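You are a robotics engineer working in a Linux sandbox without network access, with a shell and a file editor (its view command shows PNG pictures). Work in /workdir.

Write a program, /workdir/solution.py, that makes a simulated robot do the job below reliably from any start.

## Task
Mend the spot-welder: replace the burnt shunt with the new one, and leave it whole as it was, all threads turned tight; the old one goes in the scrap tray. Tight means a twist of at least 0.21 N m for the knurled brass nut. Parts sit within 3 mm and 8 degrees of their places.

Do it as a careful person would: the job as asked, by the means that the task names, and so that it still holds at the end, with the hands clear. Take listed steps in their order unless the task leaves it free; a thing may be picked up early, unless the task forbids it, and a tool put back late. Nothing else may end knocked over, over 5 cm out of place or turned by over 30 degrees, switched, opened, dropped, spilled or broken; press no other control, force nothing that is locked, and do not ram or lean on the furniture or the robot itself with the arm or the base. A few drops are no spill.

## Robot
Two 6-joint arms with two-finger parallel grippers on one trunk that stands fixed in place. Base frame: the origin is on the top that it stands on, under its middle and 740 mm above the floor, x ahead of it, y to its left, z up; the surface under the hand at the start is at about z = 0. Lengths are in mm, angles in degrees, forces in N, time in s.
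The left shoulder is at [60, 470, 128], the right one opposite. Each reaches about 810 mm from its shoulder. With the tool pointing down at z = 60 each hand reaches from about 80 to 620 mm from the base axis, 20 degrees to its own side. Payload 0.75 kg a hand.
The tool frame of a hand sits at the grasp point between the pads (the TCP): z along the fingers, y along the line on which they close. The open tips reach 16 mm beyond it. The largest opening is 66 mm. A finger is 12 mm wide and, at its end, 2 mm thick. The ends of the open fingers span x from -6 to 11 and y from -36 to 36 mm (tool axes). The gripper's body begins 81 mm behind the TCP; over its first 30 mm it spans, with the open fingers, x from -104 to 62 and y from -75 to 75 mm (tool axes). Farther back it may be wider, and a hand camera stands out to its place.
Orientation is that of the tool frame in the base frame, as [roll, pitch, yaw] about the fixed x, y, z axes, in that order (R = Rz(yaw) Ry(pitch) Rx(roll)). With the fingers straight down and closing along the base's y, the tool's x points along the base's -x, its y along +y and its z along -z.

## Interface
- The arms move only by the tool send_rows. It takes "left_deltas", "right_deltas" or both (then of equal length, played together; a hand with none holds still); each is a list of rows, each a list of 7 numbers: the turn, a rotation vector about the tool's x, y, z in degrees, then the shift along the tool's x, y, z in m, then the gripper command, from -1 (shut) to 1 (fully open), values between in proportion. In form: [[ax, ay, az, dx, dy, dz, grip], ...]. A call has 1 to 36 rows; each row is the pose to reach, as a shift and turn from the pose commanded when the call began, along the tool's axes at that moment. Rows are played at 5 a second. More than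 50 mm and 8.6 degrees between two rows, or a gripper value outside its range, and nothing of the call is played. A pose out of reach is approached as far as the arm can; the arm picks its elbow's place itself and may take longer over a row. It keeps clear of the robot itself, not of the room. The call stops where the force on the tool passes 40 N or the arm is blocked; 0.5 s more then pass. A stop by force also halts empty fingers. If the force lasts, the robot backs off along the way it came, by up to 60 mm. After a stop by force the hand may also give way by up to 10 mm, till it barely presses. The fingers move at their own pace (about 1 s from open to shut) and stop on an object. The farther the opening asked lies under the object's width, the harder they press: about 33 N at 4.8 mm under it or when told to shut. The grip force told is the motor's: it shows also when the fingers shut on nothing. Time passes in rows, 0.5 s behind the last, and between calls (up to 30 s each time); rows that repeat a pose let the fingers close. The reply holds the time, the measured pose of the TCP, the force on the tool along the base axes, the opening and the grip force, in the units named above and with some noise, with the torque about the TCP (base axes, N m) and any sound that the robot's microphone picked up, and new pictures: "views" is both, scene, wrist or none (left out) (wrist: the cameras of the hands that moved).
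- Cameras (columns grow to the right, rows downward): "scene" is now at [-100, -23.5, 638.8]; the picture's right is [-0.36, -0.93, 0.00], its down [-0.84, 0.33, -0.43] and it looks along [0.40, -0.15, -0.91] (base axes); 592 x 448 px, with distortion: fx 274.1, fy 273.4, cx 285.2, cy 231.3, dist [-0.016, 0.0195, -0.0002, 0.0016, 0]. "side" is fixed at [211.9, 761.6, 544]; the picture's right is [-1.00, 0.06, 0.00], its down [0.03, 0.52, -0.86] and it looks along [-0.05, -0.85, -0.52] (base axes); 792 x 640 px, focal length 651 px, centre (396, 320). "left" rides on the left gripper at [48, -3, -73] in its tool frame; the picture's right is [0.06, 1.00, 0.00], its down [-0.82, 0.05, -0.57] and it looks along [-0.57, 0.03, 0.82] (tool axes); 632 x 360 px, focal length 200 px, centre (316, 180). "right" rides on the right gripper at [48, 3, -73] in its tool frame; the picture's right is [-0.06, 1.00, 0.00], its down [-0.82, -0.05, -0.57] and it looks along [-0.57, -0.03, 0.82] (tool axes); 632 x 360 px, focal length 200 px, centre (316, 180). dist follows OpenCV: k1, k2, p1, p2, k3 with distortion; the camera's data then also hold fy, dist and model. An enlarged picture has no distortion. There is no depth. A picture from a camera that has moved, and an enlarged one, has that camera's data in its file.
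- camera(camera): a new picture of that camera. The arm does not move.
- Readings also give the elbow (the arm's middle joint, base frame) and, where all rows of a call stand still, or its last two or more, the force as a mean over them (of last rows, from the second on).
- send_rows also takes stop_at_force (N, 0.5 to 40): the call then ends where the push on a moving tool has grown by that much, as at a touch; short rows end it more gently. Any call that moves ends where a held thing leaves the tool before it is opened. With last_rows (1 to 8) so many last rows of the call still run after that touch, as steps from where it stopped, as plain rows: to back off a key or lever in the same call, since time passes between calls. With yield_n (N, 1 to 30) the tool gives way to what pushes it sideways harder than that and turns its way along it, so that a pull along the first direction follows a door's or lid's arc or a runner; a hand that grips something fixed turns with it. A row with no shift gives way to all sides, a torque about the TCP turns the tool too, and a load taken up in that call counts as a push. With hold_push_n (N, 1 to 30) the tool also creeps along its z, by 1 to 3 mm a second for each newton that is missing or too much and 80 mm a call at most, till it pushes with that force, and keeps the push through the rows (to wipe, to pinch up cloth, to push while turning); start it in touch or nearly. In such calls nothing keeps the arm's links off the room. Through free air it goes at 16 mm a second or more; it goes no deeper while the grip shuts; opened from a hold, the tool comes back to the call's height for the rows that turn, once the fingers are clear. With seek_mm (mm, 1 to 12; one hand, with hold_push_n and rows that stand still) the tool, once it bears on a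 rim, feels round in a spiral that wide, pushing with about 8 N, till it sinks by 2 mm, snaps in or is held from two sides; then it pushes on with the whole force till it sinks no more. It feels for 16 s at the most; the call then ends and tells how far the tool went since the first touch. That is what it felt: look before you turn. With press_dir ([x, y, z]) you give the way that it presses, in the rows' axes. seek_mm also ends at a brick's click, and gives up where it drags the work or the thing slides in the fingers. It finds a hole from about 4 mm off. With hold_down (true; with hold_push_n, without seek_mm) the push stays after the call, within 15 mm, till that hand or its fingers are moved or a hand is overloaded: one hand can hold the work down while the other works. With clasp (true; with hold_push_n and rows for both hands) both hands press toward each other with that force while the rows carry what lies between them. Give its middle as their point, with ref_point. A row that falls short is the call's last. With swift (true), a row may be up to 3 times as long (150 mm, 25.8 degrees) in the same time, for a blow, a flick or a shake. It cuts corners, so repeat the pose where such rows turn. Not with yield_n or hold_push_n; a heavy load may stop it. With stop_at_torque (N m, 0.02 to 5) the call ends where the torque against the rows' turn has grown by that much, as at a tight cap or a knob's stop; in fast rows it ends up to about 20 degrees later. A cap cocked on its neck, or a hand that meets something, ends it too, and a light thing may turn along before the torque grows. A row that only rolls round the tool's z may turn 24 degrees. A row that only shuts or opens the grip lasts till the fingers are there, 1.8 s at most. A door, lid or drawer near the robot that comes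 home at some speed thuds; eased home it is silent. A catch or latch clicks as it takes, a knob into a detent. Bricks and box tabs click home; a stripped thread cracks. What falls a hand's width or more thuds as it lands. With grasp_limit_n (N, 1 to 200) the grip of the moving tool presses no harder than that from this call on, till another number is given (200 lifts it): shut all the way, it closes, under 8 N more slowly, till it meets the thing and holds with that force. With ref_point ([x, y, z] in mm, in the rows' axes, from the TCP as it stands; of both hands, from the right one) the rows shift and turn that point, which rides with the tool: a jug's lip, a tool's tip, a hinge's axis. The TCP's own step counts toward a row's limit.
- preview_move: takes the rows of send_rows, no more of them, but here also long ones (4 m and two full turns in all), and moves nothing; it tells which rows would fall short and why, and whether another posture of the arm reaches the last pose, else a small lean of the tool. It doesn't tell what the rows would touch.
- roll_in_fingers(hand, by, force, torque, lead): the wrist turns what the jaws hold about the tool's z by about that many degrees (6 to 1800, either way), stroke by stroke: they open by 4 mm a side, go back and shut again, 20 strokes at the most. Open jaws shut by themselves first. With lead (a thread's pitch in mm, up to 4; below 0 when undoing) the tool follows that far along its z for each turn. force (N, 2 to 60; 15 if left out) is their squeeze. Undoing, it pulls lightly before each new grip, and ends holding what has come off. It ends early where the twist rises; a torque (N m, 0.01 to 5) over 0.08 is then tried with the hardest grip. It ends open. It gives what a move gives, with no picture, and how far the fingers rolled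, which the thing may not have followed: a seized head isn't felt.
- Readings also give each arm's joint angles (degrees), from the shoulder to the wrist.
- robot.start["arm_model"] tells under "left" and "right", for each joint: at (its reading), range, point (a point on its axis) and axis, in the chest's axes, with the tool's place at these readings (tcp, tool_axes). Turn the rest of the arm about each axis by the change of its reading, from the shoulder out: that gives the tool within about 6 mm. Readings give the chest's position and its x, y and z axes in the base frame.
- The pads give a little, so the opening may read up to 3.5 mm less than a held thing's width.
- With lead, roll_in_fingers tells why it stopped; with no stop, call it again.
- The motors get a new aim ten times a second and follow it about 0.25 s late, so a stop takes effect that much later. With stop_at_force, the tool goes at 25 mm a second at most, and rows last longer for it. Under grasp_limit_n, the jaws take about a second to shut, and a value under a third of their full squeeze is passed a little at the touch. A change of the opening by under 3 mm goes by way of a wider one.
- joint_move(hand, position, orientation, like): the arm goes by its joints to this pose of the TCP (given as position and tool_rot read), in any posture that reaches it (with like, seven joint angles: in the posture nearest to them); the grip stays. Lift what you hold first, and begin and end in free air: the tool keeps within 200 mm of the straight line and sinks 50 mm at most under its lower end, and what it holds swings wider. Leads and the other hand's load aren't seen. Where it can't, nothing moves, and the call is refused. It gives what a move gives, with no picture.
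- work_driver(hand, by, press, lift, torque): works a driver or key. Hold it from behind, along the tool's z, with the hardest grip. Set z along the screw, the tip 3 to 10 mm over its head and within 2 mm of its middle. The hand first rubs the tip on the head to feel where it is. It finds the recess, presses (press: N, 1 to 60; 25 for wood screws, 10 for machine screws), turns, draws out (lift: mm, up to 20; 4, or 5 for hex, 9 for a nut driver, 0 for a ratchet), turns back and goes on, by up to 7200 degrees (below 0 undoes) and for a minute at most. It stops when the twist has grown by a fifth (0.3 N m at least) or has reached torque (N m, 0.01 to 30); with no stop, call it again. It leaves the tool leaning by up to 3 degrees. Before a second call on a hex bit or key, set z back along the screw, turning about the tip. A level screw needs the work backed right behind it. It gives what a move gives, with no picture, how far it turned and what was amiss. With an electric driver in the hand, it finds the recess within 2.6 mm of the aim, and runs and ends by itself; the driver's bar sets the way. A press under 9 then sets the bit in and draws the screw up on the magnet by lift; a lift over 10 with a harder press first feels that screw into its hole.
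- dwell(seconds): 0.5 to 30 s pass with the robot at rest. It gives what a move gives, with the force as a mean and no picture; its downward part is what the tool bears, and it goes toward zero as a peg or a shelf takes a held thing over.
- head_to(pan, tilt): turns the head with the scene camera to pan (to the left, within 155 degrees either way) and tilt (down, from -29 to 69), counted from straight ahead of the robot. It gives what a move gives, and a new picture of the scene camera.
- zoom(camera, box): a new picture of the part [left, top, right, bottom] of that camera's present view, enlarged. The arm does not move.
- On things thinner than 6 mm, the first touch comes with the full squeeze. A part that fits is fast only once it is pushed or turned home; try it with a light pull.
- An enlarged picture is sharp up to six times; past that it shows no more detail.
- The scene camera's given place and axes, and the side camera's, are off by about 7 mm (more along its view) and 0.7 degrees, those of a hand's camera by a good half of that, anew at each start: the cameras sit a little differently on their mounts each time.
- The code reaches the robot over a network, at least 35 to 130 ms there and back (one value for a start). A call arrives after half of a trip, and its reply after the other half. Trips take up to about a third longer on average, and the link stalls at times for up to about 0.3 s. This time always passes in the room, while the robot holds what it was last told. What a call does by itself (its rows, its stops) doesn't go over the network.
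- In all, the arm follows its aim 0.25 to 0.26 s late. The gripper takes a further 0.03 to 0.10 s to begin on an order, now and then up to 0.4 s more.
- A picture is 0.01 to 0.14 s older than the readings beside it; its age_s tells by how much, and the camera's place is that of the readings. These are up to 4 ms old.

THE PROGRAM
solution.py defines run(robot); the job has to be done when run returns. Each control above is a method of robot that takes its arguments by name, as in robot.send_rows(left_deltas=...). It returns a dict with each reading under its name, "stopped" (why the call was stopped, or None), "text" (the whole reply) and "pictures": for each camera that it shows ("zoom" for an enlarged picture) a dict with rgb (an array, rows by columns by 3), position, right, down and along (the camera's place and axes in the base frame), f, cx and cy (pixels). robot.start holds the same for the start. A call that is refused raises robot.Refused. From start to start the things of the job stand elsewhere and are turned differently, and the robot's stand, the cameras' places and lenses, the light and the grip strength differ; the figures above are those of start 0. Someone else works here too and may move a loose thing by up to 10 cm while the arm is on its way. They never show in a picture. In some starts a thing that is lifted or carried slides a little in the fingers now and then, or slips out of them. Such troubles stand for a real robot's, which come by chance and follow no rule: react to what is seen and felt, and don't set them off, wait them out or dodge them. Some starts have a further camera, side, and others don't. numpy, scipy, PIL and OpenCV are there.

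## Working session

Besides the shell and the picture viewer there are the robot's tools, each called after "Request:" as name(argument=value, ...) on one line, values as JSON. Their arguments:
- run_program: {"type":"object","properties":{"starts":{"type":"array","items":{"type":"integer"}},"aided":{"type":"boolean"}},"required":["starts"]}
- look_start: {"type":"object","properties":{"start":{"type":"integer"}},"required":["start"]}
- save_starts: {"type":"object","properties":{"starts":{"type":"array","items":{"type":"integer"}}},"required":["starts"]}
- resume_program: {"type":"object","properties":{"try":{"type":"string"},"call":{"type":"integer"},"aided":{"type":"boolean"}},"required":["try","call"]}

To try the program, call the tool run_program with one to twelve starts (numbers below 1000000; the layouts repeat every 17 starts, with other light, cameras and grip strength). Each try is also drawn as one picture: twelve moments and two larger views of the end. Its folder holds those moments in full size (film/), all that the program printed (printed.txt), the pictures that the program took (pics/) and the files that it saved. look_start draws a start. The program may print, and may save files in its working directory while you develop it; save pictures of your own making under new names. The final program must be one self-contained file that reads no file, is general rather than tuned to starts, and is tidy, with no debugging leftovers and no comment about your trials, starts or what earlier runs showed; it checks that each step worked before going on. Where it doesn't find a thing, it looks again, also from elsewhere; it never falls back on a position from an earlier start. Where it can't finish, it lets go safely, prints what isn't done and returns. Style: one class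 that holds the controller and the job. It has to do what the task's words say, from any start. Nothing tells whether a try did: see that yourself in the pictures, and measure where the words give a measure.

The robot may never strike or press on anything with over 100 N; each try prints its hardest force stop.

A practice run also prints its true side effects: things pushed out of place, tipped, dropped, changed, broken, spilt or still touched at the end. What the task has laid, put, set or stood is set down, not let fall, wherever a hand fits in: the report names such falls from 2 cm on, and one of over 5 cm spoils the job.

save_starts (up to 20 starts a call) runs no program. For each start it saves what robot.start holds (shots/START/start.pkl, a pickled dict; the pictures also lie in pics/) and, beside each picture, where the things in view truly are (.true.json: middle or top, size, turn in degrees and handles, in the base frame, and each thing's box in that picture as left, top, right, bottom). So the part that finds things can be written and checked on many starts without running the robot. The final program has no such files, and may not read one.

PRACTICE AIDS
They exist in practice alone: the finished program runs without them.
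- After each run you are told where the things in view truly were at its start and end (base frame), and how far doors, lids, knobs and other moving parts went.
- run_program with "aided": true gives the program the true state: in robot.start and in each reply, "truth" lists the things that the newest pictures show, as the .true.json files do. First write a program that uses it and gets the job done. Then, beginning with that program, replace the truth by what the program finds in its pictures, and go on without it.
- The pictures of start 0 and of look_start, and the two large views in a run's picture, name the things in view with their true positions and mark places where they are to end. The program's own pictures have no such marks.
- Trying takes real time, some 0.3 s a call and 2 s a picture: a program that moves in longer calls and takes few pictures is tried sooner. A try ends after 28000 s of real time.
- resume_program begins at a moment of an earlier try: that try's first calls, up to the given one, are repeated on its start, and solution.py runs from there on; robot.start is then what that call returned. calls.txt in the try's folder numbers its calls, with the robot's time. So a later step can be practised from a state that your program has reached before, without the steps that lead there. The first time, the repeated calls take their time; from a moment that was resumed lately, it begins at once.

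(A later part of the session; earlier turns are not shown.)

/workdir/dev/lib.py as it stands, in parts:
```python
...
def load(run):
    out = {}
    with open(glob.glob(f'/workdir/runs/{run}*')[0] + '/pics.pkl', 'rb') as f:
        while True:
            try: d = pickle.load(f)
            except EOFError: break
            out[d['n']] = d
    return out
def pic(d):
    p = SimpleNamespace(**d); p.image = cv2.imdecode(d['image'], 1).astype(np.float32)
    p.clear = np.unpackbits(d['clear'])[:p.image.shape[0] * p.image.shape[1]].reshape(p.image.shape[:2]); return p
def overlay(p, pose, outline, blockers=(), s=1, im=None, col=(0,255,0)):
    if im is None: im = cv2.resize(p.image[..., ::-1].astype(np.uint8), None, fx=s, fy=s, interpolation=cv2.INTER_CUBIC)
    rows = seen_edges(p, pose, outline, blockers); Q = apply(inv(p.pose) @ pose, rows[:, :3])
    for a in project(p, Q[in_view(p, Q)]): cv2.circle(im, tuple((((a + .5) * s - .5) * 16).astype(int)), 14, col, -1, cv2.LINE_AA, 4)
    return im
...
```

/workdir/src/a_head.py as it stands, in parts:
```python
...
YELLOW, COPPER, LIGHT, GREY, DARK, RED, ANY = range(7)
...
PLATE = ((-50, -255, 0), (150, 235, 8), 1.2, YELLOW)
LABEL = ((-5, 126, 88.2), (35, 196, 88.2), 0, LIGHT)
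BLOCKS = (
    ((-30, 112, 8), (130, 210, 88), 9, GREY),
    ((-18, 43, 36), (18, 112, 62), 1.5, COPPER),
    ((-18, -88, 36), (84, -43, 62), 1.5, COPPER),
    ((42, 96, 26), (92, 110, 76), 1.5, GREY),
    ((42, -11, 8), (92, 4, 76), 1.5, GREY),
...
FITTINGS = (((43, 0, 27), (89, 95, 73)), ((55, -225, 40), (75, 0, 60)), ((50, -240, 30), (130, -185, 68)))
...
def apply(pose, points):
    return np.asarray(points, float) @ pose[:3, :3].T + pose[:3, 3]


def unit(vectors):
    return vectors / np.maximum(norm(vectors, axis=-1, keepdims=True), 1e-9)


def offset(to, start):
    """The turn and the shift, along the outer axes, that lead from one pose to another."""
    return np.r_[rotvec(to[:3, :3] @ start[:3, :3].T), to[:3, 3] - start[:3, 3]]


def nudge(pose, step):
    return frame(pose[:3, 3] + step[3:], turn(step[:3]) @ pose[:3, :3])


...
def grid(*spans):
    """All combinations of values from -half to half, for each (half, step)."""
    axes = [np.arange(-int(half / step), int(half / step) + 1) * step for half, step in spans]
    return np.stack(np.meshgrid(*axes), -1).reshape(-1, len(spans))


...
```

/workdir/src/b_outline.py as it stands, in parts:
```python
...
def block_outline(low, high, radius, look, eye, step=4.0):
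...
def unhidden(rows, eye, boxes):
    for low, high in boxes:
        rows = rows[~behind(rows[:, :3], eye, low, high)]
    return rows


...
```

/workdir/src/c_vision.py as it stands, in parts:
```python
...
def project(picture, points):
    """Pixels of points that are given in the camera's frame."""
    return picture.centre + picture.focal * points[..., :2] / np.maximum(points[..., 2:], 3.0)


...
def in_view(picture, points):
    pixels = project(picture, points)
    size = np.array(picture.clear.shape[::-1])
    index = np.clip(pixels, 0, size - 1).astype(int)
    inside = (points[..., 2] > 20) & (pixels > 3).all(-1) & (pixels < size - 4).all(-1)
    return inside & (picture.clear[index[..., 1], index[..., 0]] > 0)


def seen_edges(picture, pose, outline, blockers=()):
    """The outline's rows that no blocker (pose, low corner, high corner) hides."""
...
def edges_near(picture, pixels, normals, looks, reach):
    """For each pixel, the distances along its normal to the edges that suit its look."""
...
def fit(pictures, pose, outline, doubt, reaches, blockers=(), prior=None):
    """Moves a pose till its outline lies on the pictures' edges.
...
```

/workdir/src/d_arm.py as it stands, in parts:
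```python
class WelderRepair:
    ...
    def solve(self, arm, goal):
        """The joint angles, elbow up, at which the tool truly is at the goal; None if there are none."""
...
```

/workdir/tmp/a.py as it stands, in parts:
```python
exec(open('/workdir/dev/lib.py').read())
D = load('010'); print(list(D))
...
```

```bash
cd /workdir && grep -h -E "fit|cannot|True|False" runs/011*/out.txt | cut -c1-200; cat > dev/refine.py <<'EOF'
exec(open('/workdir/dev/lib.py').read())
groups = []
for run in ('011_start0', '011_start4'):
    D = load(run); cur = None
    for n, d in D.items():
        if n <= 4 or (d['arm'] in ('left', 'right') and not 550 < d['focal'] < 650): continue
        if cur is None or not np.allclose(cur[0]['pose'], d['pose']): cur = []; groups.append(cur)
        cur.append(d)
groups = [g for g in groups if len(g) > 4]
print(len(groups))
B = [PLATE, LABEL] + list(BLOCKS); names = 'plate label box lblock rblock capL capR bar'.split()
par = np.array([[*b[0], *b[1], b[2]] for b in B], float); par0 = par.copy()
def rows_for(eye):
    solids = [(p[:3] - 1, p[3:6] + 1) for p in par[2:]] + list(FITTINGS); out = []
    for i, p in enumerate(par):
        r = block_outline(p[:3], p[3:6], p[6], B[i][3], eye, 2.0)
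        if i != 1: r = unhidden(r, eye, solids if i == 0 else solids[:i - 2] + solids[i - 1:])
        core = r[:, :3] - p[6] * r[:, 3:6]
        lo, hi = abs(core - p[:3] - p[6]) < 1e-6, abs(core - p[3:6] + p[6]) < 1e-6
        if i == 1: lo[:, 2] = False
        out.append(np.c_[r, np.full(len(r), i), lo, hi])
    return np.vstack(out)
poses = []
for g in groups:
    P = [pic(d) for d in g]; W = P[0].welder
    if g[0]['arm'] == 'side':
        W = max((fit(P, nudge(W, np.r_[0, 0, 0, s]), welder_outline, [4] * 3 + [20] * 3, (40, 25, 14, 8, 4), P[0].blockers) for s in grid((10, 10), (10, 10), (0, 1))), key=lambda f: f.count).pose
    f = fit(P, W, welder_outline, [4] * 3 + [20] * 3, (14, 8, 5, 4), P[0].blockers); poses.append(f.pose)
    print(g[0]['n'], g[0]['arm'], '%.2f' % f.share, f.count, offset(f.pose, P[0].welder))
for it, (reach, scale) in enumerate(((14, 5), (12, 3), (8, 2), (6, 1.5), (4, 1), (4, 1))):
    N = par.size + 6 * len(groups); H = np.zeros((N, N)); b = np.zeros(N); stats = {}
    for gi, g in enumerate(groups):
        pose = poses[gi]
        for d in g:
            p = pic(d); rows = seen_edges(p, pose, rows_for, p.blockers); L = inv(p.pose) @ pose
            rows = rows[in_view(p, apply(L, rows[:, :3]))]
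            if not len(rows): continue
            Q = apply(L, rows[:, :3]); px = project(p, Q); nr = unit((rows[:, 3:6] @ L[:3, :3].T)[:, :2])
            fo = edges_near(p, px, nr, rows[:, 6].astype(int), reach); e = np.take_along_axis(fo, abs(fo).argmin(1)[:, None], 1)[:, 0]
            pull = np.c_[nr, -(nr * Q[:, :2]).sum(1) / Q[:, 2]] * p.focal / Q[:, 2:]; pw = pull @ p.pose[:3, :3].T; pl = pull @ L[:3, :3]
            J = np.zeros((len(e), N)); k = par.size + 6 * gi
            J[:, k:k + 6] = np.c_[np.radians(np.cross(rows[:, :3] @ pose[:3, :3].T, pw)), pw]
            idx = rows[:, 7].astype(int)[:, None] * 7 + np.arange(7); lo, hi = rows[:, 8:11], rows[:, 11:14]
            np.put_along_axis(J, idx, np.c_[pl * lo, pl * hi, (pl * (rows[:, 3:6] + lo - hi)).sum(1)], 1)
            w = 0.2 / (scale * (1 + (e / scale) ** 2)) ** 2; H += J.T @ (J * w[:, None]); b += J.T @ (w * e)
            for r, ee, q in zip(rows, e, Q): stats.setdefault((names[int(r[7])], ' '.join(n for n, v in zip('x- y- z- x+ y+ z+'.split(), r[8:14]) if v)), []).append((ee, ee * q[2] / p.focal, g[0]['arm'] in ('left', 'right')))
    pr = np.full(par.shape, 1 / 2. ** 2); pr[:, 6] = 1; pr[1, 6] = pr[1, 2] = 1e6; pr[0, [0, 3, 1, 4, 5]] = 100; pr[3:5, 5] = 100; pr[3, [0, 3]] = 100
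    H[np.arange(par.size), np.arange(par.size)] += pr.ravel(); b[:par.size] -= (pr * (par - par0)).ravel(); H += 1e-3 * np.eye(N)
    s = np.linalg.solve(H, b); par += s[:par.size].reshape(par.shape); par[1, 2] = par[1, 5]; par[1, 6] = 0; par[:, 6] = np.maximum(par[:, 6], 0)
    poses = [nudge(p, s[par.size + 6 * i:][:6]) for i, p in enumerate(poses)]
print(par); print(np.sqrt(np.diag(inv(H)))[:par.size].reshape(par.shape))
for k, v in sorted(stats.items()):
    v = np.array(v); ok = abs(v[:, 0]) < 10; h = v[:, 2] > 0
    print(k, len(v), 'hit %.2f' % (abs(v[:, 0]) < 1.3).mean(), 'found %.2f' % ok.mean(), 'mm', np.percentile(v[ok, 1], (10, 50, 90)) if ok.any() else '', '| hand', h.sum(), '%.2f' % (abs(v[h, 0]) < 1.3).mean() if h.any() else '')
pickle.dump((par, poses), open('tmp/ref.pkl', 'wb'))
for gi, g in enumerate(groups):
    print(gi, g[0]['n'], g[0]['arm'], offset(poses[gi], g[0]['welder']))
    ims = [overlay(pic(d), poses[gi], rows_for, d['blockers']) for d in g[-9:]]
    im = np.hstack([np.vstack(ims[i:i + 3]) for i in (0, 3, 6)]) if len(ims) == 9 else np.vstack([np.hstack(ims[:3:-1]), np.hstack(ims[3::-1])])
    cv2.imwrite('tmp/g%02d.jpg' % gi, im)
EOF
time python3 dev/refine.py
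```

```text
[2] fit 1 find_welder share 0.73 534 moved [ 0.25 -0.45 0. -1.13 2.27 1.28] sd [0.27 0.36 0.2 0.69 0.28 0.94]
[4] fit 2 find_welder share 0.68 590 moved [-0.05 -0.04 0.06 -0.04 0.16 -0.2 ] sd [0.06 0.08 0.04 0.15 0.05 0.2 ]
[24] fit 3 calibrate_mount share 0.95 87 moved [ 0.31 -0.2 0.11 0.2 -0.22 0.53] sd [0.22 0.22 0.05 0.08 0.05 0.09]
[24] True [ 46.26 1.53 -70.74]
[26] fit 4 sight share 0.29 134 moved [ -3.71 -0.84 -0.86 -0.72 -17.66 -18.89] sd [0.17 0.43 0.24 0.77 0.4 0.72]
[26] fit 5 sight share 0.71 327 moved [-0.14 0.96 1.09 1.49 0.3 -0.62] sd [0.17 0.17 0.05 0.12 0.22 0.39]
[37] fit 6 sight share 0.65 289 moved [-0.38 0.56 0.01 1.69 -0.23 0.9 ] sd [0.15 0.21 0.09 0.16 0.21 0.29]
[37] fit 7 sight share 0.65 289 moved [-0.38 0.56 0.01 1.69 -0.23 0.9 ] sd [0.15 0.21 0.09 0.16 0.21 0.29]
[48] fit 8 sight share 0.72 258 moved [-0.35 0.01 0.01 -0. 0.21 0.05] sd [0.11 0.12 0.04 0.09 0.25 0.26]
[59] fit 9 sight share 0.56 172 moved [ 0.6 0.12 0.18 -0.18 0.01 0.23] sd [0.18 0.25 0.2 0.26 0.29 0.36]
[70] fit 10 sight share 0.64 190 moved [ 0.33 0.41 -0.1 -0.81 0.41 -1. ] sd [0.21 0.25 0.15 0.23 0.3 0.39]
[81] fit 11 sight share 0.71 200 moved [ 0.1 1.03 -0.02 1.55 -0.08 0.87] sd [0.12 0.21 0.06 0.18 0.4 0.33]
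[92] fit 12 sight share 0.74 236 moved [-0.35 -0.54 0.07 -0.49 -0.21 0.12] sd [0.15 0.2 0.06 0.17 0.19 0.3 ]
[104] fit 13 calibrate_mount share 0.98 92 moved [ 0.07 0.2 -0. -0.19 -0.01 0.25] sd [0.22 0.23 0.06 0.08 0.05 0.1 ]
[104] True [ 51.17 7.95 -73.86]
[106] fit 14 sight share 0.53 235 moved [ -3.39 -1.53 3.77 -7.78 -9.69 -12. ] sd [0.36 0.3 0.08 0.54 7.54 0.67]
[106] fit 15 sight share 0.77 370 moved [-3.52 -1.44 -0.24 1.73 -2.12 -0.6 ] sd [0.14 0.19 0.05 0.16 0.24 0.35]
[117] fit 16 sight share 0.68 274 moved [-0.09 0.84 -0.26 -0.19 1.01 1.68] sd [0.15 0.25 0.11 0.21 0.21 0.37]
[117] fit 17 sight share 0.68 274 moved [-0.09 0.84 -0.26 -0.19 1.01 1.68] sd [0.15 0.25 0.11 0.21 0.21 0.37]
[128] fit 18 sight share 0.87 382 moved [-0.75 0.24 -0.1 0.16 -0.72 0.5 ] sd [0.08 0.14 0.03 0.09 0.13 0.2 ]
[139] fit 19 sight share 0.85 187 moved [-0.37 0.6 -0.08 -1.01 -0.36 -0.18] sd [0.14 0.19 0.12 0.22 0.22 0.39]
[148] the right hand cannot reach [275. 50. 160.]
[150] fit 20 sight share 0.74 193 moved [-0.15 0.3 0.17 -0.64 -1.3 0.26] sd [0.12 0.3 0.09 0.13 0.26 0.32]
[161] fit 21 sight share 0.79 293 moved [ 0.47 -2.11 0.28 3.92 -1.25 -5.86] sd [0.2 0.25 0.08 0.28 0.28 0.5 ]
[172] fit 22 sight share 0.67 176 moved [ 0.48 0.63 0.16 -2. 1.04 1.14] sd [0.22 0.26 0.08 0.21 0.22 0.41]
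[2] fit 1 find_welder share 0.73 522 moved [ 0.14 -0.07 -0.05 2.13 4.72 -2.52] sd [0.34 0.43 0.2 0.62 0.33 1.09]
[4] fit 2 find_welder share 0.66 584 moved [-0.11 0.05 -0.22 -2.43 0.19 2.82] sd [0.06 0.09 0.04 0.11 0.06 0.2 ]
[24] fit 3 calibrate_mount share 0.94 100 moved [-0.08 -0.43 -0.09 0.25 -0.05 0.28] sd [0.2 0.2 0.05 0.07 0.05 0.11]
[24] True [ 52.21 -3.11 -81.65]
[26] fit 4 sight share 0.82 349 moved [ 0.2 -0.46 2.52 2.4 -1.63 -0.7 ] sd [0.1 0.21 0.05 0.15 0.19 0.39]
[26] fit 5 sight share 0.82 349 moved [ 0.21 -0.46 0.52 2.26 -0.66 -0.7 ] sd [0.1 0.21 0.05 0.15 0.19 0.39]
[37] fit 6 sight share 0.62 274 moved [-0.18 0.94 0.03 -0.04 -0.82 -0.18] sd [0.17 0.21 0.1 0.18 0.24 0.29]
[37] fit 7 sight share 0.62 274 moved [-0.18 0.94 0.03 -0.04 -0.82 -0.18] sd [0.17 0.21 0.1 0.18 0.24 0.29]
[48] fit 8 sight share 0.76 269 moved [-0.16 0.27 0.07 0.62 1.01 -0.02] sd [0.09 0.13 0.04 0.1 0.22 0.26]
[59] fit 9 sight share 0.58 173 moved [ 0.34 0.41 0.11 -0.93 0.34 -0.4 ] sd [0.18 0.26 0.2 0.24 0.28 0.34]
[70] fit 10 sight share 0.64 190 moved [ 0.61 0.48 -0.03 -1.07 0.37 0.38] sd [0.2 0.23 0.15 0.22 0.32 0.37]
[81] fit 11 sight share 0.80 229 moved [-1.01 -1.54 -0.22 3.84 -1.71 -5.34] sd [0.17 0.28 0.08 0.3 0.47 0.56]
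[92] fit 12 sight share 0.80 287 moved [-0.26 0.58 0.15 -1.04 -0.35 0.33] sd [0.13 0.18 0.05 0.15 0.18 0.29]
[104] fit 13 calibrate_mount share 0.96 76 moved [-0.14 0.09 0.19 0.07 -0.2 0.43] sd [0.26 0.24 0.06 0.09 0.05 0.08]
[104] True [ 43.58 0.94 -63.04]
[106] fit 14 sight share 0.58 202 moved [-2.9 -0.41 -4.4 17.83 -9.37 -8.27] sd [0.36 0.53 0.08 0.29 1.22 1.01]
[106] fit 15 sight share 0.82 304 moved [-3.35 0.11 -0.47 3.93 0.32 -7.42] sd [0.16 0.3 0.06 0.18 0.21 0.56]
[117] fit 16 sight share 0.68 320 moved [ 1.25 0.81 0.11 -2.8 3.39 3.36] sd [0.09 0.23 0.1 0.17 0.18 0.29]
[117] fit 17 sight share 0.68 320 moved [ 1.24 0.81 0.11 1.2 -0.61 3.36] sd [0.09 0.23 0.1 0.17 0.18 0.29]
[128] fit 18 sight share 0.83 341 moved [-0.62 -0.03 -0.03 -0. -0.85 -0.03] sd [0.09 0.16 0.03 0.09 0.14 0.35]
[139] fit 19 sight share 0.71 152 moved [-0.09 1.98 -0.2 -1.43 0.02 1.24] sd [0.15 0.27 0.15 0.25 0.22 0.51]
[148] the right hand cannot reach [164. 45. 160.]
[150] fit 20 sight share 0.82 217 moved [-0.4 0.4 0.08 -2.38 -1.36 -0.17] sd [0.11 0.21 0.08 0.12 0.24 0.3 ]
[161] fit 21 sight share 0.68 216 moved [ 0.01 0.77 0.07 1.18 -0.25 -0.23] sd [0.09 0.18 0.06 0.16 0.25 0.3 ]
[172] fit 22 sight share 0.61 133 moved [ 0.13 0.5 0.02 -1.57 0.48 -0.06] sd [0.16 0.24 0.07 0.17 0.19 0.4 ]
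32
7 None 0.64 740 [-0.07 -0.1  -0.02  0.72 -0.02 -0.7 ]
15 side 0.14 173 [ -0.55   1.65  -1.21  -3.43 -17.01  -1.66]
27 left 0.72 315 [ 0.09 -0.21 -0.02 -0.12  0.53 -0.35]
38 left 0.56 247 [ 0.07 -0.22  0.37  0.45  0.41 -0.13]
49 left 0.68 237 [-0.04 -0.05 -0.03  0.09  0.15  0.2 ]
60 left 0.61 183 [ 0.11 -0.1  -0.13 -0.12  0.19 -0.36]
71 left 0.59 174 [-0.02  0.09 -0.29 -0.34 -0.08 -0.24]
82 left 0.65 181 [ 0.06  0.72 -0.04  0.2   0.16  0.32]
93 left 0.44 135 [-0.28 -0.16 -0.06 -0.16 -0.11 -0.03]
107 right 0.73 357 [-0.11 -0.06 -0.04 -0.14 -0.03 -0.09]
118 right 0.64 255 [-0.17  0.21 -0.08 -0.27 -0.06  0.38]
129 right 0.78 344 [-0.29 -0.06 -0.01  0.02 -0.28 -0.52]
140 right 0.80 173 [ 0.05  0.17 -0.04 -0.1  -0.4  -0.  ]
151 right 0.75 199 [-0.25  0.04  0.11  0.52 -1.17 -0.01]
162 right 0.61 220 [ 0.74 -0.97  0.42  0.65 -0.3  -0.95]
173 right 0.49 126 [ 0.54  1.06 -0.26  0.05  0.96 -0.94]
7 None 0.63 758 [-0.08 -0.29 -0.09  0.62  0.02 -0.66]
15 side 0.60 551 [-0.26 -0.04  0.1   5.57 -6.13 -4.61]
27 left 0.63 279 [ 0.09 -0.11  0.02 -0.07  1.3  -1.  ]
38 left 0.59 249 [-0.1   0.41  0.07 -0.38  0.12 -0.16]
49 left 0.71 255 [ 0.04  0.08 -0.03 -0.06  0.3   0.32]
60 left 0.66 198 [ 0.32  0.12  0.04 -0.17 -0.59 -0.05]
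71 left 0.58 187 [-0.06  0.08  0.03 -0.06  0.34  0.21]
82 left 0.61 176 [-0.8  -1.41 -0.24  1.67 -1.01 -3.  ]
93 left 0.48 164 [-0.15  0.13  0.02 -0.14 -0.22  0.35]
107 right 0.66 284 [ 0.44 -0.57  0.07  0.15  0.35 -0.37]
118 right 0.63 292 [ 0.05 -0.09  0.01 -0.38 -0.05 -0.04]
129 right 0.69 283 [-0.18 -0.27  0.02  0.15 -0.04 -0.07]
140 right 0.75 155 [-0.18 -0.04 -0.07 -0.54  0.03 -0.22]
151 right 0.68 163 [-0.32 -0.24  0.13  0.52 -0.56 -0.14]
162 right 0.65 190 [ 0.05  0.24  0.01  0.01 -0.49  0.01]
173 right 0.64 139 [ 0.3   0.51 -0.12 -0.08  0.57 -0.45]
[[ -49.78 -255.03    2.34  150.    235.02    8.05    0.  ]
 [  -5.24  126.11   88.38   35.06  196.47   88.38    0.  ]
 [ -30.12  112.1    10.46  130.09  210.33   87.95    8.17]
 [ -18.13   42.89   35.36   17.93  112.54   61.98    2.38]
 [ -18.08  -88.19   35.54   83.97  -43.3    61.97    1.96]
 [  40.2    95.45   25.14   91.89  111.56   76.03    1.29]
 [  41.25  -11.87    9.12   91.91    4.64   75.8     1.2 ]
 [ 104.5  -188.     34.08  129.82  112.     65.47    1.76]]
[[0.07 0.1  0.3  0.1  0.1  0.1  0.35]
 [0.1  0.14 0.   0.1  0.16 0.16 0.  ]
 [0.09 0.17 0.23 0.27 0.2  0.2  0.36]
 [0.07 0.19 0.26 0.08 0.6  0.1  0.29]
 [0.08 0.15 0.22 0.12 0.14 0.09 0.22]
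 [0.13 0.24 1.57 0.34 1.23 0.46 0.83]
 [0.33 0.15 0.76 0.15 0.16 0.2  0.37]
 [0.17 2.   0.5  0.26 0.67 0.34 0.8 ]]
('bar', 'x+ z+') 3029 hit 0.92 found 0.94 mm [-0.21 -0.01  0.21] | hand 2126 0.97
('bar', 'x- y+') 26 hit 1.00 found 1.00 mm [-0.08  0.    0.07] | hand 26 1.00
('bar', 'x- z-') 1446 hit 0.82 found 0.84 mm [-0.25  0.02  0.24] | hand 1024 0.93
('box', 'x+ y+') 90 hit 0.18 found 0.18 mm [0.   0.04 0.09] | hand 0 
('box', 'x+ z+') 570 hit 0.04 found 0.04 mm [-0.13 -0.03  0.03] | hand 346 0.00
('box', 'x- y+') 313 hit 0.37 found 0.44 mm [-0.25  0.17  0.8 ] | hand 253 0.29
('box', 'x- y-') 311 hit 0.59 found 0.66 mm [-0.5  -0.14  0.1 ] | hand 216 0.69
('box', 'x- z+') 236 hit 0.16 found 0.16 mm [-0.28 -0.14 -0.  ] | hand 236 0.16
('box', 'x- z-') 719 hit 0.24 found 0.37 mm [-0.42  0.08  0.73] | hand 480 0.27
('box', 'y+ z+') 803 hit 0.06 found 0.07 mm [-0.53 -0.29 -0.07] | hand 593 0.02
('box', 'y- x+') 89 hit 0.03 found 0.07 mm [0.07 0.25 1.09] | hand 61 0.05
('box', 'y- z+') 487 hit 0.44 found 0.45 mm [-0.08  0.03  0.12] | hand 140 0.57
('box', 'y- z-') 135 hit 0.27 found 0.30 mm [-0.54 -0.06  0.05] | hand 109 0.25
('box', 'z- y+') 218 hit 0.36 found 0.61 mm [-0.74 -0.03  0.69] | hand 0 
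('capL', 'x+ z+') 96 hit 0.62 found 0.66 mm [-0.15  0.02  0.09] | hand 72 0.53
('capL', 'x- y+') 173 hit 0.24 found 0.25 mm [-0.07  0.14  0.35] | hand 173 0.24
('capL', 'x- y-') 120 hit 0.01 found 0.10 mm [-0.96 -0.47 -0.24] | hand 120 0.01
('capL', 'x- z+') 6 hit 1.00 found 1.00 mm [-0.24 -0.22 -0.17] | hand 6 1.00
('capL', 'x- z-') 94 hit 0.11 found 0.14 mm [0.07 0.43 0.53] | hand 70 0.14
('capL', 'y+ z+') 175 hit 0.00 found 0.00 mm  | hand 175 0.00
('capL', 'y- x+') 32 hit 0.41 found 0.53 mm [-1.04 -0.15  0.06] | hand 22 0.18
('capL', 'y- z+') 149 hit 0.15 found 0.17 mm [-0.24 -0.08  0.26] | hand 93 0.13
('capL', 'y- z-') 11 hit 0.00 found 0.09 mm [0.7 0.7 0.7] | hand 11 0.00
('capR', 'x+ y+') 38 hit 0.82 found 0.87 mm [-0.13 -0.02  0.16] | hand 29 0.93
('capR', 'x+ z+') 224 hit 0.86 found 0.96 mm [-0.09  0.04  0.26] | hand 172 0.92
('capR', 'x- y+') 245 hit 0.01 found 0.07 mm [-0.53  0.52  0.99] | hand 217 0.01
('capR', 'x- y-') 303 hit 0.04 found 0.22 mm [-0.24  0.75  1.1 ] | hand 196 0.06
('capR', 'x- z-') 112 hit 0.00 found 0.00 mm  | hand 84 0.00
('capR', 'y+ z+') 374 hit 0.14 found 0.15 mm [-0.08  0.06  0.48] | hand 237 0.16
('capR', 'y- x+') 327 hit 0.51 found 0.65 mm [-0.4   0.01  0.29] | hand 249 0.53
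('capR', 'y- z+') 297 hit 0.64 found 0.65 mm [-0.14 -0.    0.18] | hand 204 0.82
('capR', 'y- z-') 117 hit 0.09 found 0.09 mm [-0.11  0.    0.06] | hand 113 0.09
('capR', 'z- y+') 21 hit 0.24 found 0.29 mm [-0.62 -0.48 -0.39] | hand 13 0.38
('label', 'x+ z+') 723 hit 0.88 found 0.91 mm [-0.07 -0.    0.12] | hand 362 1.00
('label', 'x- z+') 750 hit 0.94 found 0.95 mm [-0.12 -0.01  0.1 ] | hand 418 1.00
('label', 'y+ z+') 377 hit 0.89 found 0.89 mm [-0.07  0.    0.14] | hand 178 1.00
('label', 'y- z+') 555 hit 0.92 found 0.92 mm [-0.09  0.01  0.11] | hand 283 1.00
('lblock', 'x+ z+') 237 hit 0.66 found 0.72 mm [-0.21 -0.05  0.11] | hand 149 0.73
('lblock', 'x- y+') 70 hit 0.80 found 0.94 mm [-0.14  0.16  0.54] | hand 70 0.80
('lblock', 'x- y-') 100 hit 0.68 found 0.77 mm [-0.17  0.    0.46] | hand 58 0.76
('lblock', 'x- z+') 38 hit 1.00 found 1.00 mm [-0.06 -0.03 -0.01] | hand 38 1.00
('lblock', 'x- z-') 630 hit 0.77 found 0.82 mm [-0.17  0.02  0.26] | hand 488 0.79
('lblock', 'y- x+') 35 hit 0.60 found 0.60 mm [-0.16 -0.07  0.09] | hand 35 0.60
('lblock', 'y- z+') 5 hit 0.60 found 0.60 mm [-0.03  0.03  0.06] | hand 0 
('lblock', 'y- z-') 39 hit 0.41 found 0.49 mm [-0.68 -0.11  0.03] | hand 27 0.44
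('lblock', 'z- x+') 64 hit 0.05 found 0.30 mm [0.   0.98 1.09] | hand 64 0.05
('plate', 'x+ y+') 4 hit 0.00 found 0.50 mm [-0.59 -0.55 -0.5 ] | hand 0 
('plate', 'x+ z+') 54 hit 0.02 found 0.30 mm [0.52 0.54 0.55] | hand 0 
('plate', 'x- y+') 22 hit 0.45 found 1.00 mm [-0.8   0.15  0.76] | hand 18 0.56
('plate', 'x- y-') 22 hit 0.23 found 0.82 mm [-0.87  0.24  1.02] | hand 14 0.36
('plate', 'x- z+') 1905 hit 1.00 found 1.00 mm [0.   0.11 0.21] | hand 1905 1.00
('plate', 'x- z-') 3639 hit 0.83 found 0.88 mm [-0.03  0.09  0.32] | hand 2351 0.96
('plate', 'y+ z+') 178 hit 0.66 found 0.78 mm [0.06 0.28 0.55] | hand 135 0.55
('plate', 'y- z+') 926 hit 0.74 found 0.93 mm [0.14 0.31 0.62] | hand 615 0.76
('plate', 'z- y+') 241 hit 0.18 found 0.95 mm [0.25 0.32 0.59] | hand 0 
('rblock', 'x+ y+') 59 hit 0.76 found 0.78 mm [-0.11 -0.01  0.16] | hand 55 0.82
('rblock', 'x+ z+') 338 hit 0.42 found 0.42 mm [-0.12  0.04  0.1 ] | hand 258 0.40
('rblock', 'x- y+') 104 hit 0.92 found 0.97 mm [-0.2  -0.    0.05] | hand 82 0.90
('rblock', 'x- y-') 180 hit 0.74 found 0.85 mm [-0.22  0.04  0.47] | hand 109 0.77
('rblock', 'x- z+') 45 hit 1.00 found 1.00 mm [-0.08  0.01  0.05] | hand 45 1.00
('rblock', 'x- z-') 381 hit 0.78 found 0.86 mm [-0.25 -0.01  0.31] | hand 277 0.81
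('rblock', 'y+ z+') 338 hit 0.75 found 0.87 mm [-0.47  0.01  0.17] | hand 240 0.69
('rblock', 'y- x+') 21 hit 0.71 found 0.76 mm [-0.4  -0.01  0.14] | hand 21 0.71
('rblock', 'y- z+') 701 hit 0.80 found 0.89 mm [-0.18  0.02  0.38] | hand 359 0.86
('rblock', 'y- z-') 177 hit 0.94 found 0.95 mm [-0.29 -0.03  0.06] | hand 177 0.94
('rblock', 'z- y+') 207 hit 0.82 found 0.83 mm [-0.14  0.02  0.22] | hand 153 0.88
0 7 None [-0.09 -0.01 -0.02  1.22  0.12 -1.69]
1 15 side [ -0.42   1.36  -1.26  -3.89 -14.41  -0.22]
2 27 left [-0.27  0.24 -0.05 -0.4   0.05 -0.14]
3 38 left [-0.22 -0.03  0.3   0.32 -0.03 -0.32]
4 49 left [ 0.1   0.23 -0.03 -0.12  0.1   0.05]
5 60 left [-0.06  0.29  0.03  0.09  0.46 -0.63]
6 71 left [-0.25  0.19 -0.23 -0.2   0.64 -0.45]
7 82 left [ 0.09  0.38 -0.04  0.09  0.02 -0.49]
8 93 left [-0.17  0.   -0.04 -0.06 -0.1  -0.36]
9 107 right [-0.47  0.41 -0.06 -0.49 -0.13  0.28]
10 118 right [-0.41  0.46 -0.04 -0.44 -0.04  0.58]
11 129 right [-0.09  0.22 -0.01 -0.19  0.21 -0.22]
12 140 right [ 0.08  0.21 -0.01 -0.1  -0.03 -0.26]
13 151 right [-0.05  0.04  0.06  0.56 -1.6  -0.61]
14 162 right [ 0.44 -0.53  0.31  0.31 -0.02 -0.64]
15 173 right [-0.12  0.03 -0.03  0.43  0.46 -0.73]
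16 7 None [-0.14 -0.15 -0.02  1.35  0.13 -2.  ]
17 15 side [-0.14  0.1   0.24  5.2  -5.78 -4.62]
18 27 left [-0.01  0.7   0.01 -0.31  1.05 -2.34]
19 38 left [-0.3   0.73  0.11 -0.46 -0.25 -0.28]
20 49 left [ 0.17  0.35 -0.03 -0.27  0.23  0.07]
21 60 left [ 0.06  0.38  0.12 -0.06 -0.29 -0.12]
22 71 left [-0.09  0.08  0.02  0.01  0.83 -0.31]
23 82 left [-0.55 -0.91 -0.19  1.04  0.21 -2.42]
24 93 left [-0.12  0.19  0.03 -0.03 -0.27 -0.11]
25 107 right [ 0.22  0.02  0.04 -0.32  0.35  0.21]
26 118 right [-0.02  0.08 -0.   -0.39  0.16 -0.26]
27 129 right [ 0.01 -0.02  0.01 -0.02  0.44  0.15]
28 140 right [-0.02 -0.11  0.03 -0.54  0.35 -0.12]
29 151 right [-0.1  -0.24  0.08  0.56 -0.99 -0.72]
30 162 right [ 0.03 -0.05  0.01 -0.08 -0.32 -0.86]
31 173 right [ 0.21 -0.16 -0.11  0.37  0.64 -0.29]
real	0m44.102s
user	1m7.429s
sys	0m0.334s
```

View /workdir/tmp/g23.jpg

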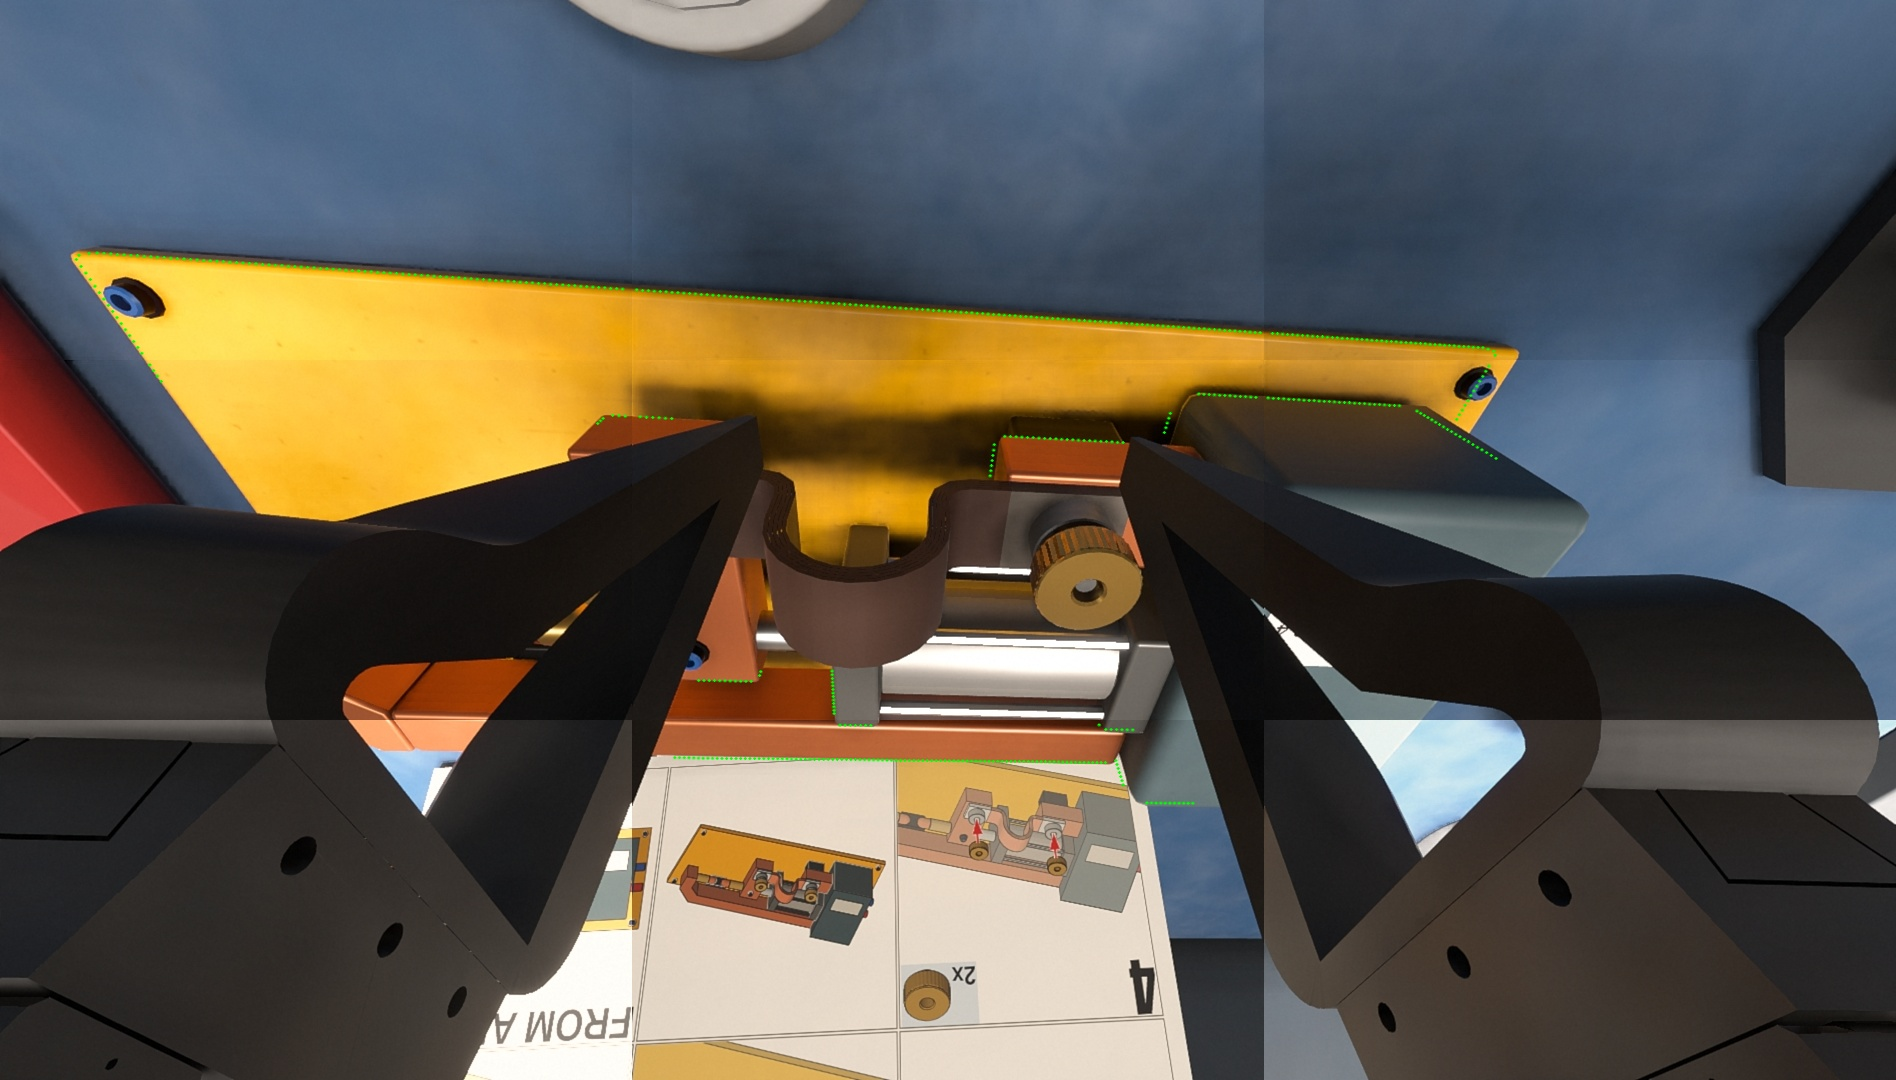

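View /workdir/tmp/g06.jpg

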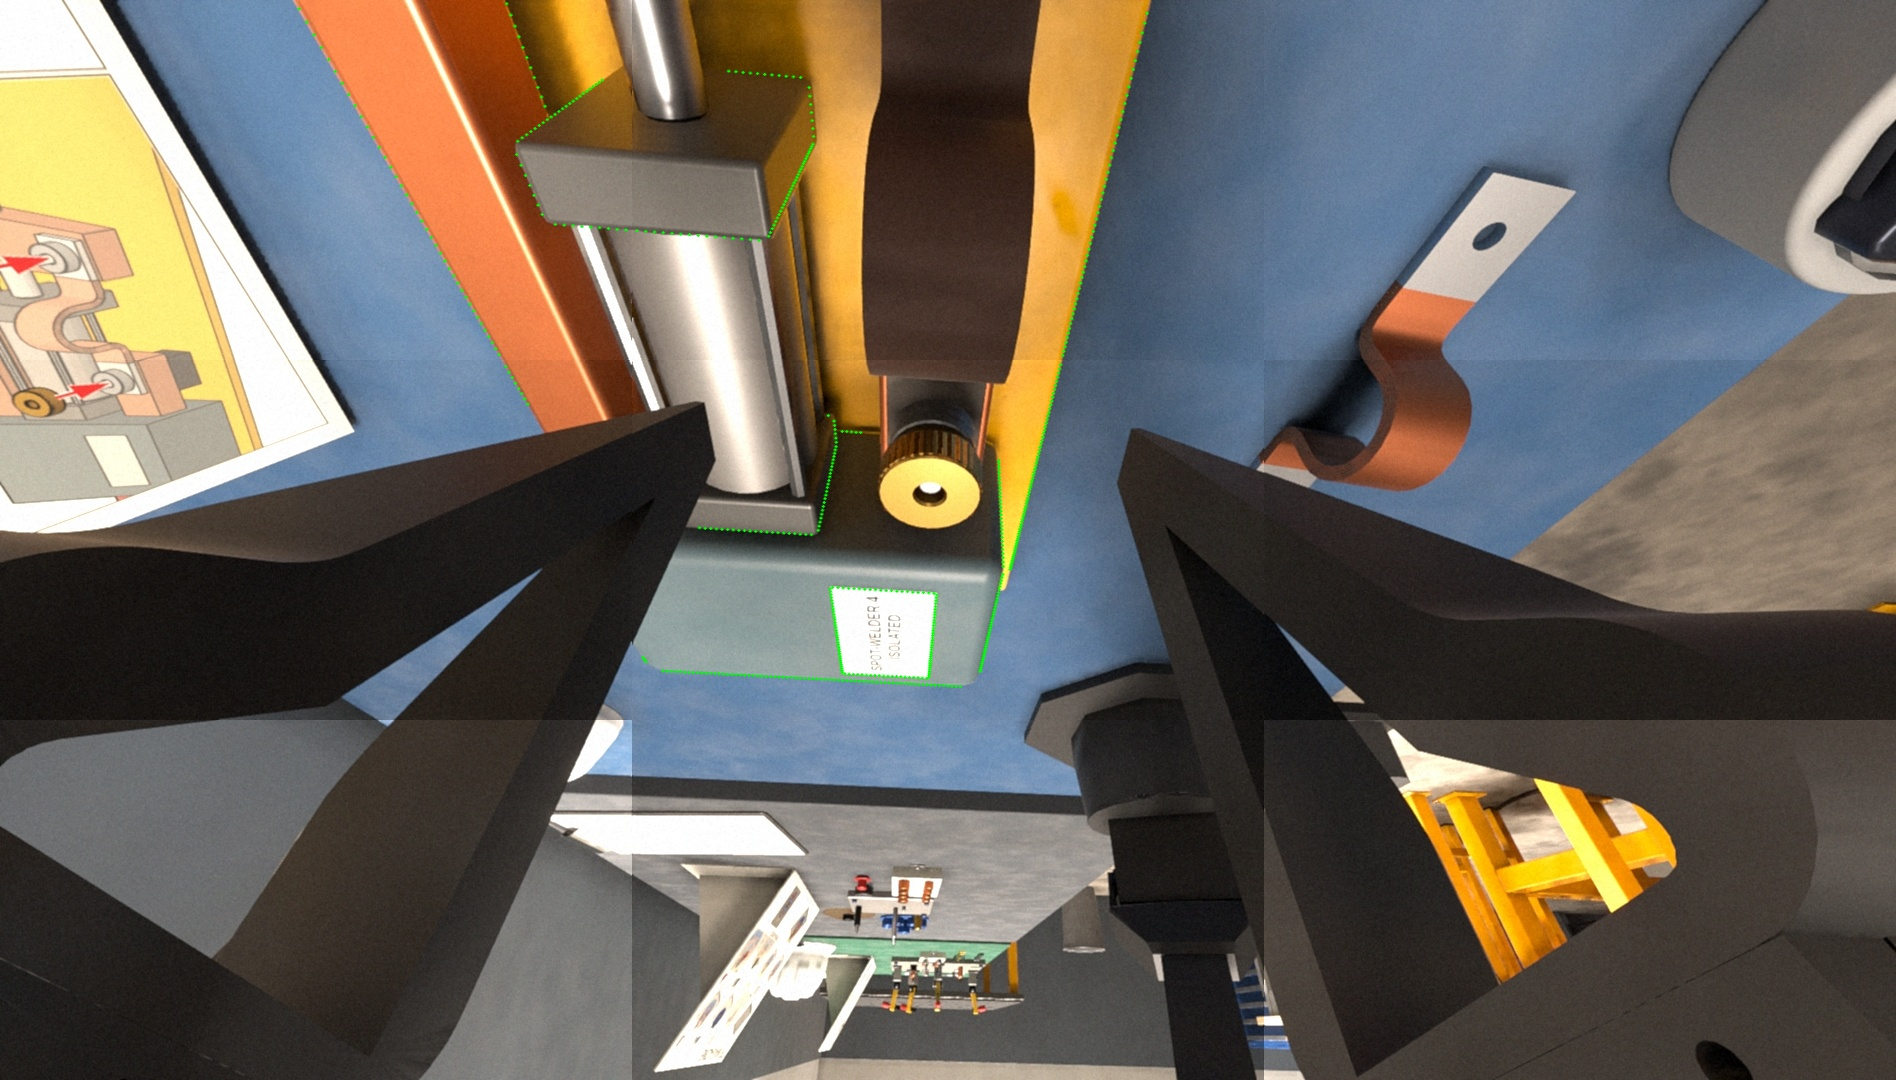

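```bash
cd /workdir && python3 - <<'EOF'
import re
s = open('src/a_head.py').read()
a = s.index('PLATE = '); b = s.index('FITTINGS')
s = s[:a] + '''PLATE = ((-49.9, -255.2, 2.3), (150, 235.2, 8), 0, YELLOW)
LABEL = ((-5.2, 126.1, 88.4), (35, 196.4, 88.4), 0, LIGHT)
BLOCKS = (
    ((-30, 112, 10.4), (130, 210.2, 88), 8.2, GREY),
    ((-18, 43, 35.5), (18, 112, 62), 2.1, COPPER),
    ((-18, -88.1, 35.5), (84, -43.2, 62), 2.1, COPPER),
    ((40.4, 95.4, 25), (92, 111.6, 76), 1.3, GREY),
    ((41.2, -11.8, 9), (92, 4.6, 76), 1.3, GREY),
    ((104.5, -188, 34), (129.9, 112, 65.4), 1.8, COPPER),
)
''' + s[b:]
open('src/a_head.py', 'w').write(s)
EOF
cat > tmp/a.py <<'EOF'
exec(open('/workdir/dev/lib.py').read())
D = load('009'); print([(n, d['arm'], round(d['focal'])) for n, d in D.items()])
g = lambda p: cv2.resize((255 * (p.image / 255) ** 0.6)[:, 150:490, ::-1].astype(np.uint8), None, fx=2.6, fy=2.6, interpolation=cv2.INTER_CUBIC)
a = np.hstack([g(pic(D[73])), g(pic(D[78]))])
s = [cv2.imread(f'runs/009_start4/snap0{n}.jpg')[:, 632:] for n in ('77_up', '79_stud')]
s = np.hstack([cv2.resize((255 * (i / 255) ** 0.6).astype(np.uint8), (884, 714), interpolation=cv2.INTER_CUBIC) for i in s])
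cv2.imwrite('tmp/m.png', np.vstack([a, s]))
EOF
python3 tmp/a.py
```

```text
[(2, None, 250), (3, None, 1251), (4, None, 1246), (7, 'left', 552), (9, 'left', 200), (11, 'left', 200), (13, 'left', 200), (19, 'left', 200), (26, 'left', 609), (33, 'left', 621), (40, 'left', 628), (48, 'left', 630), (55, 'left', 638), (62, 'left', 650), (71, 'left', 658), (73, 'left', 540), (76, 'left', 540), (78, 'left', 1183), (80, None, 1987)]
```

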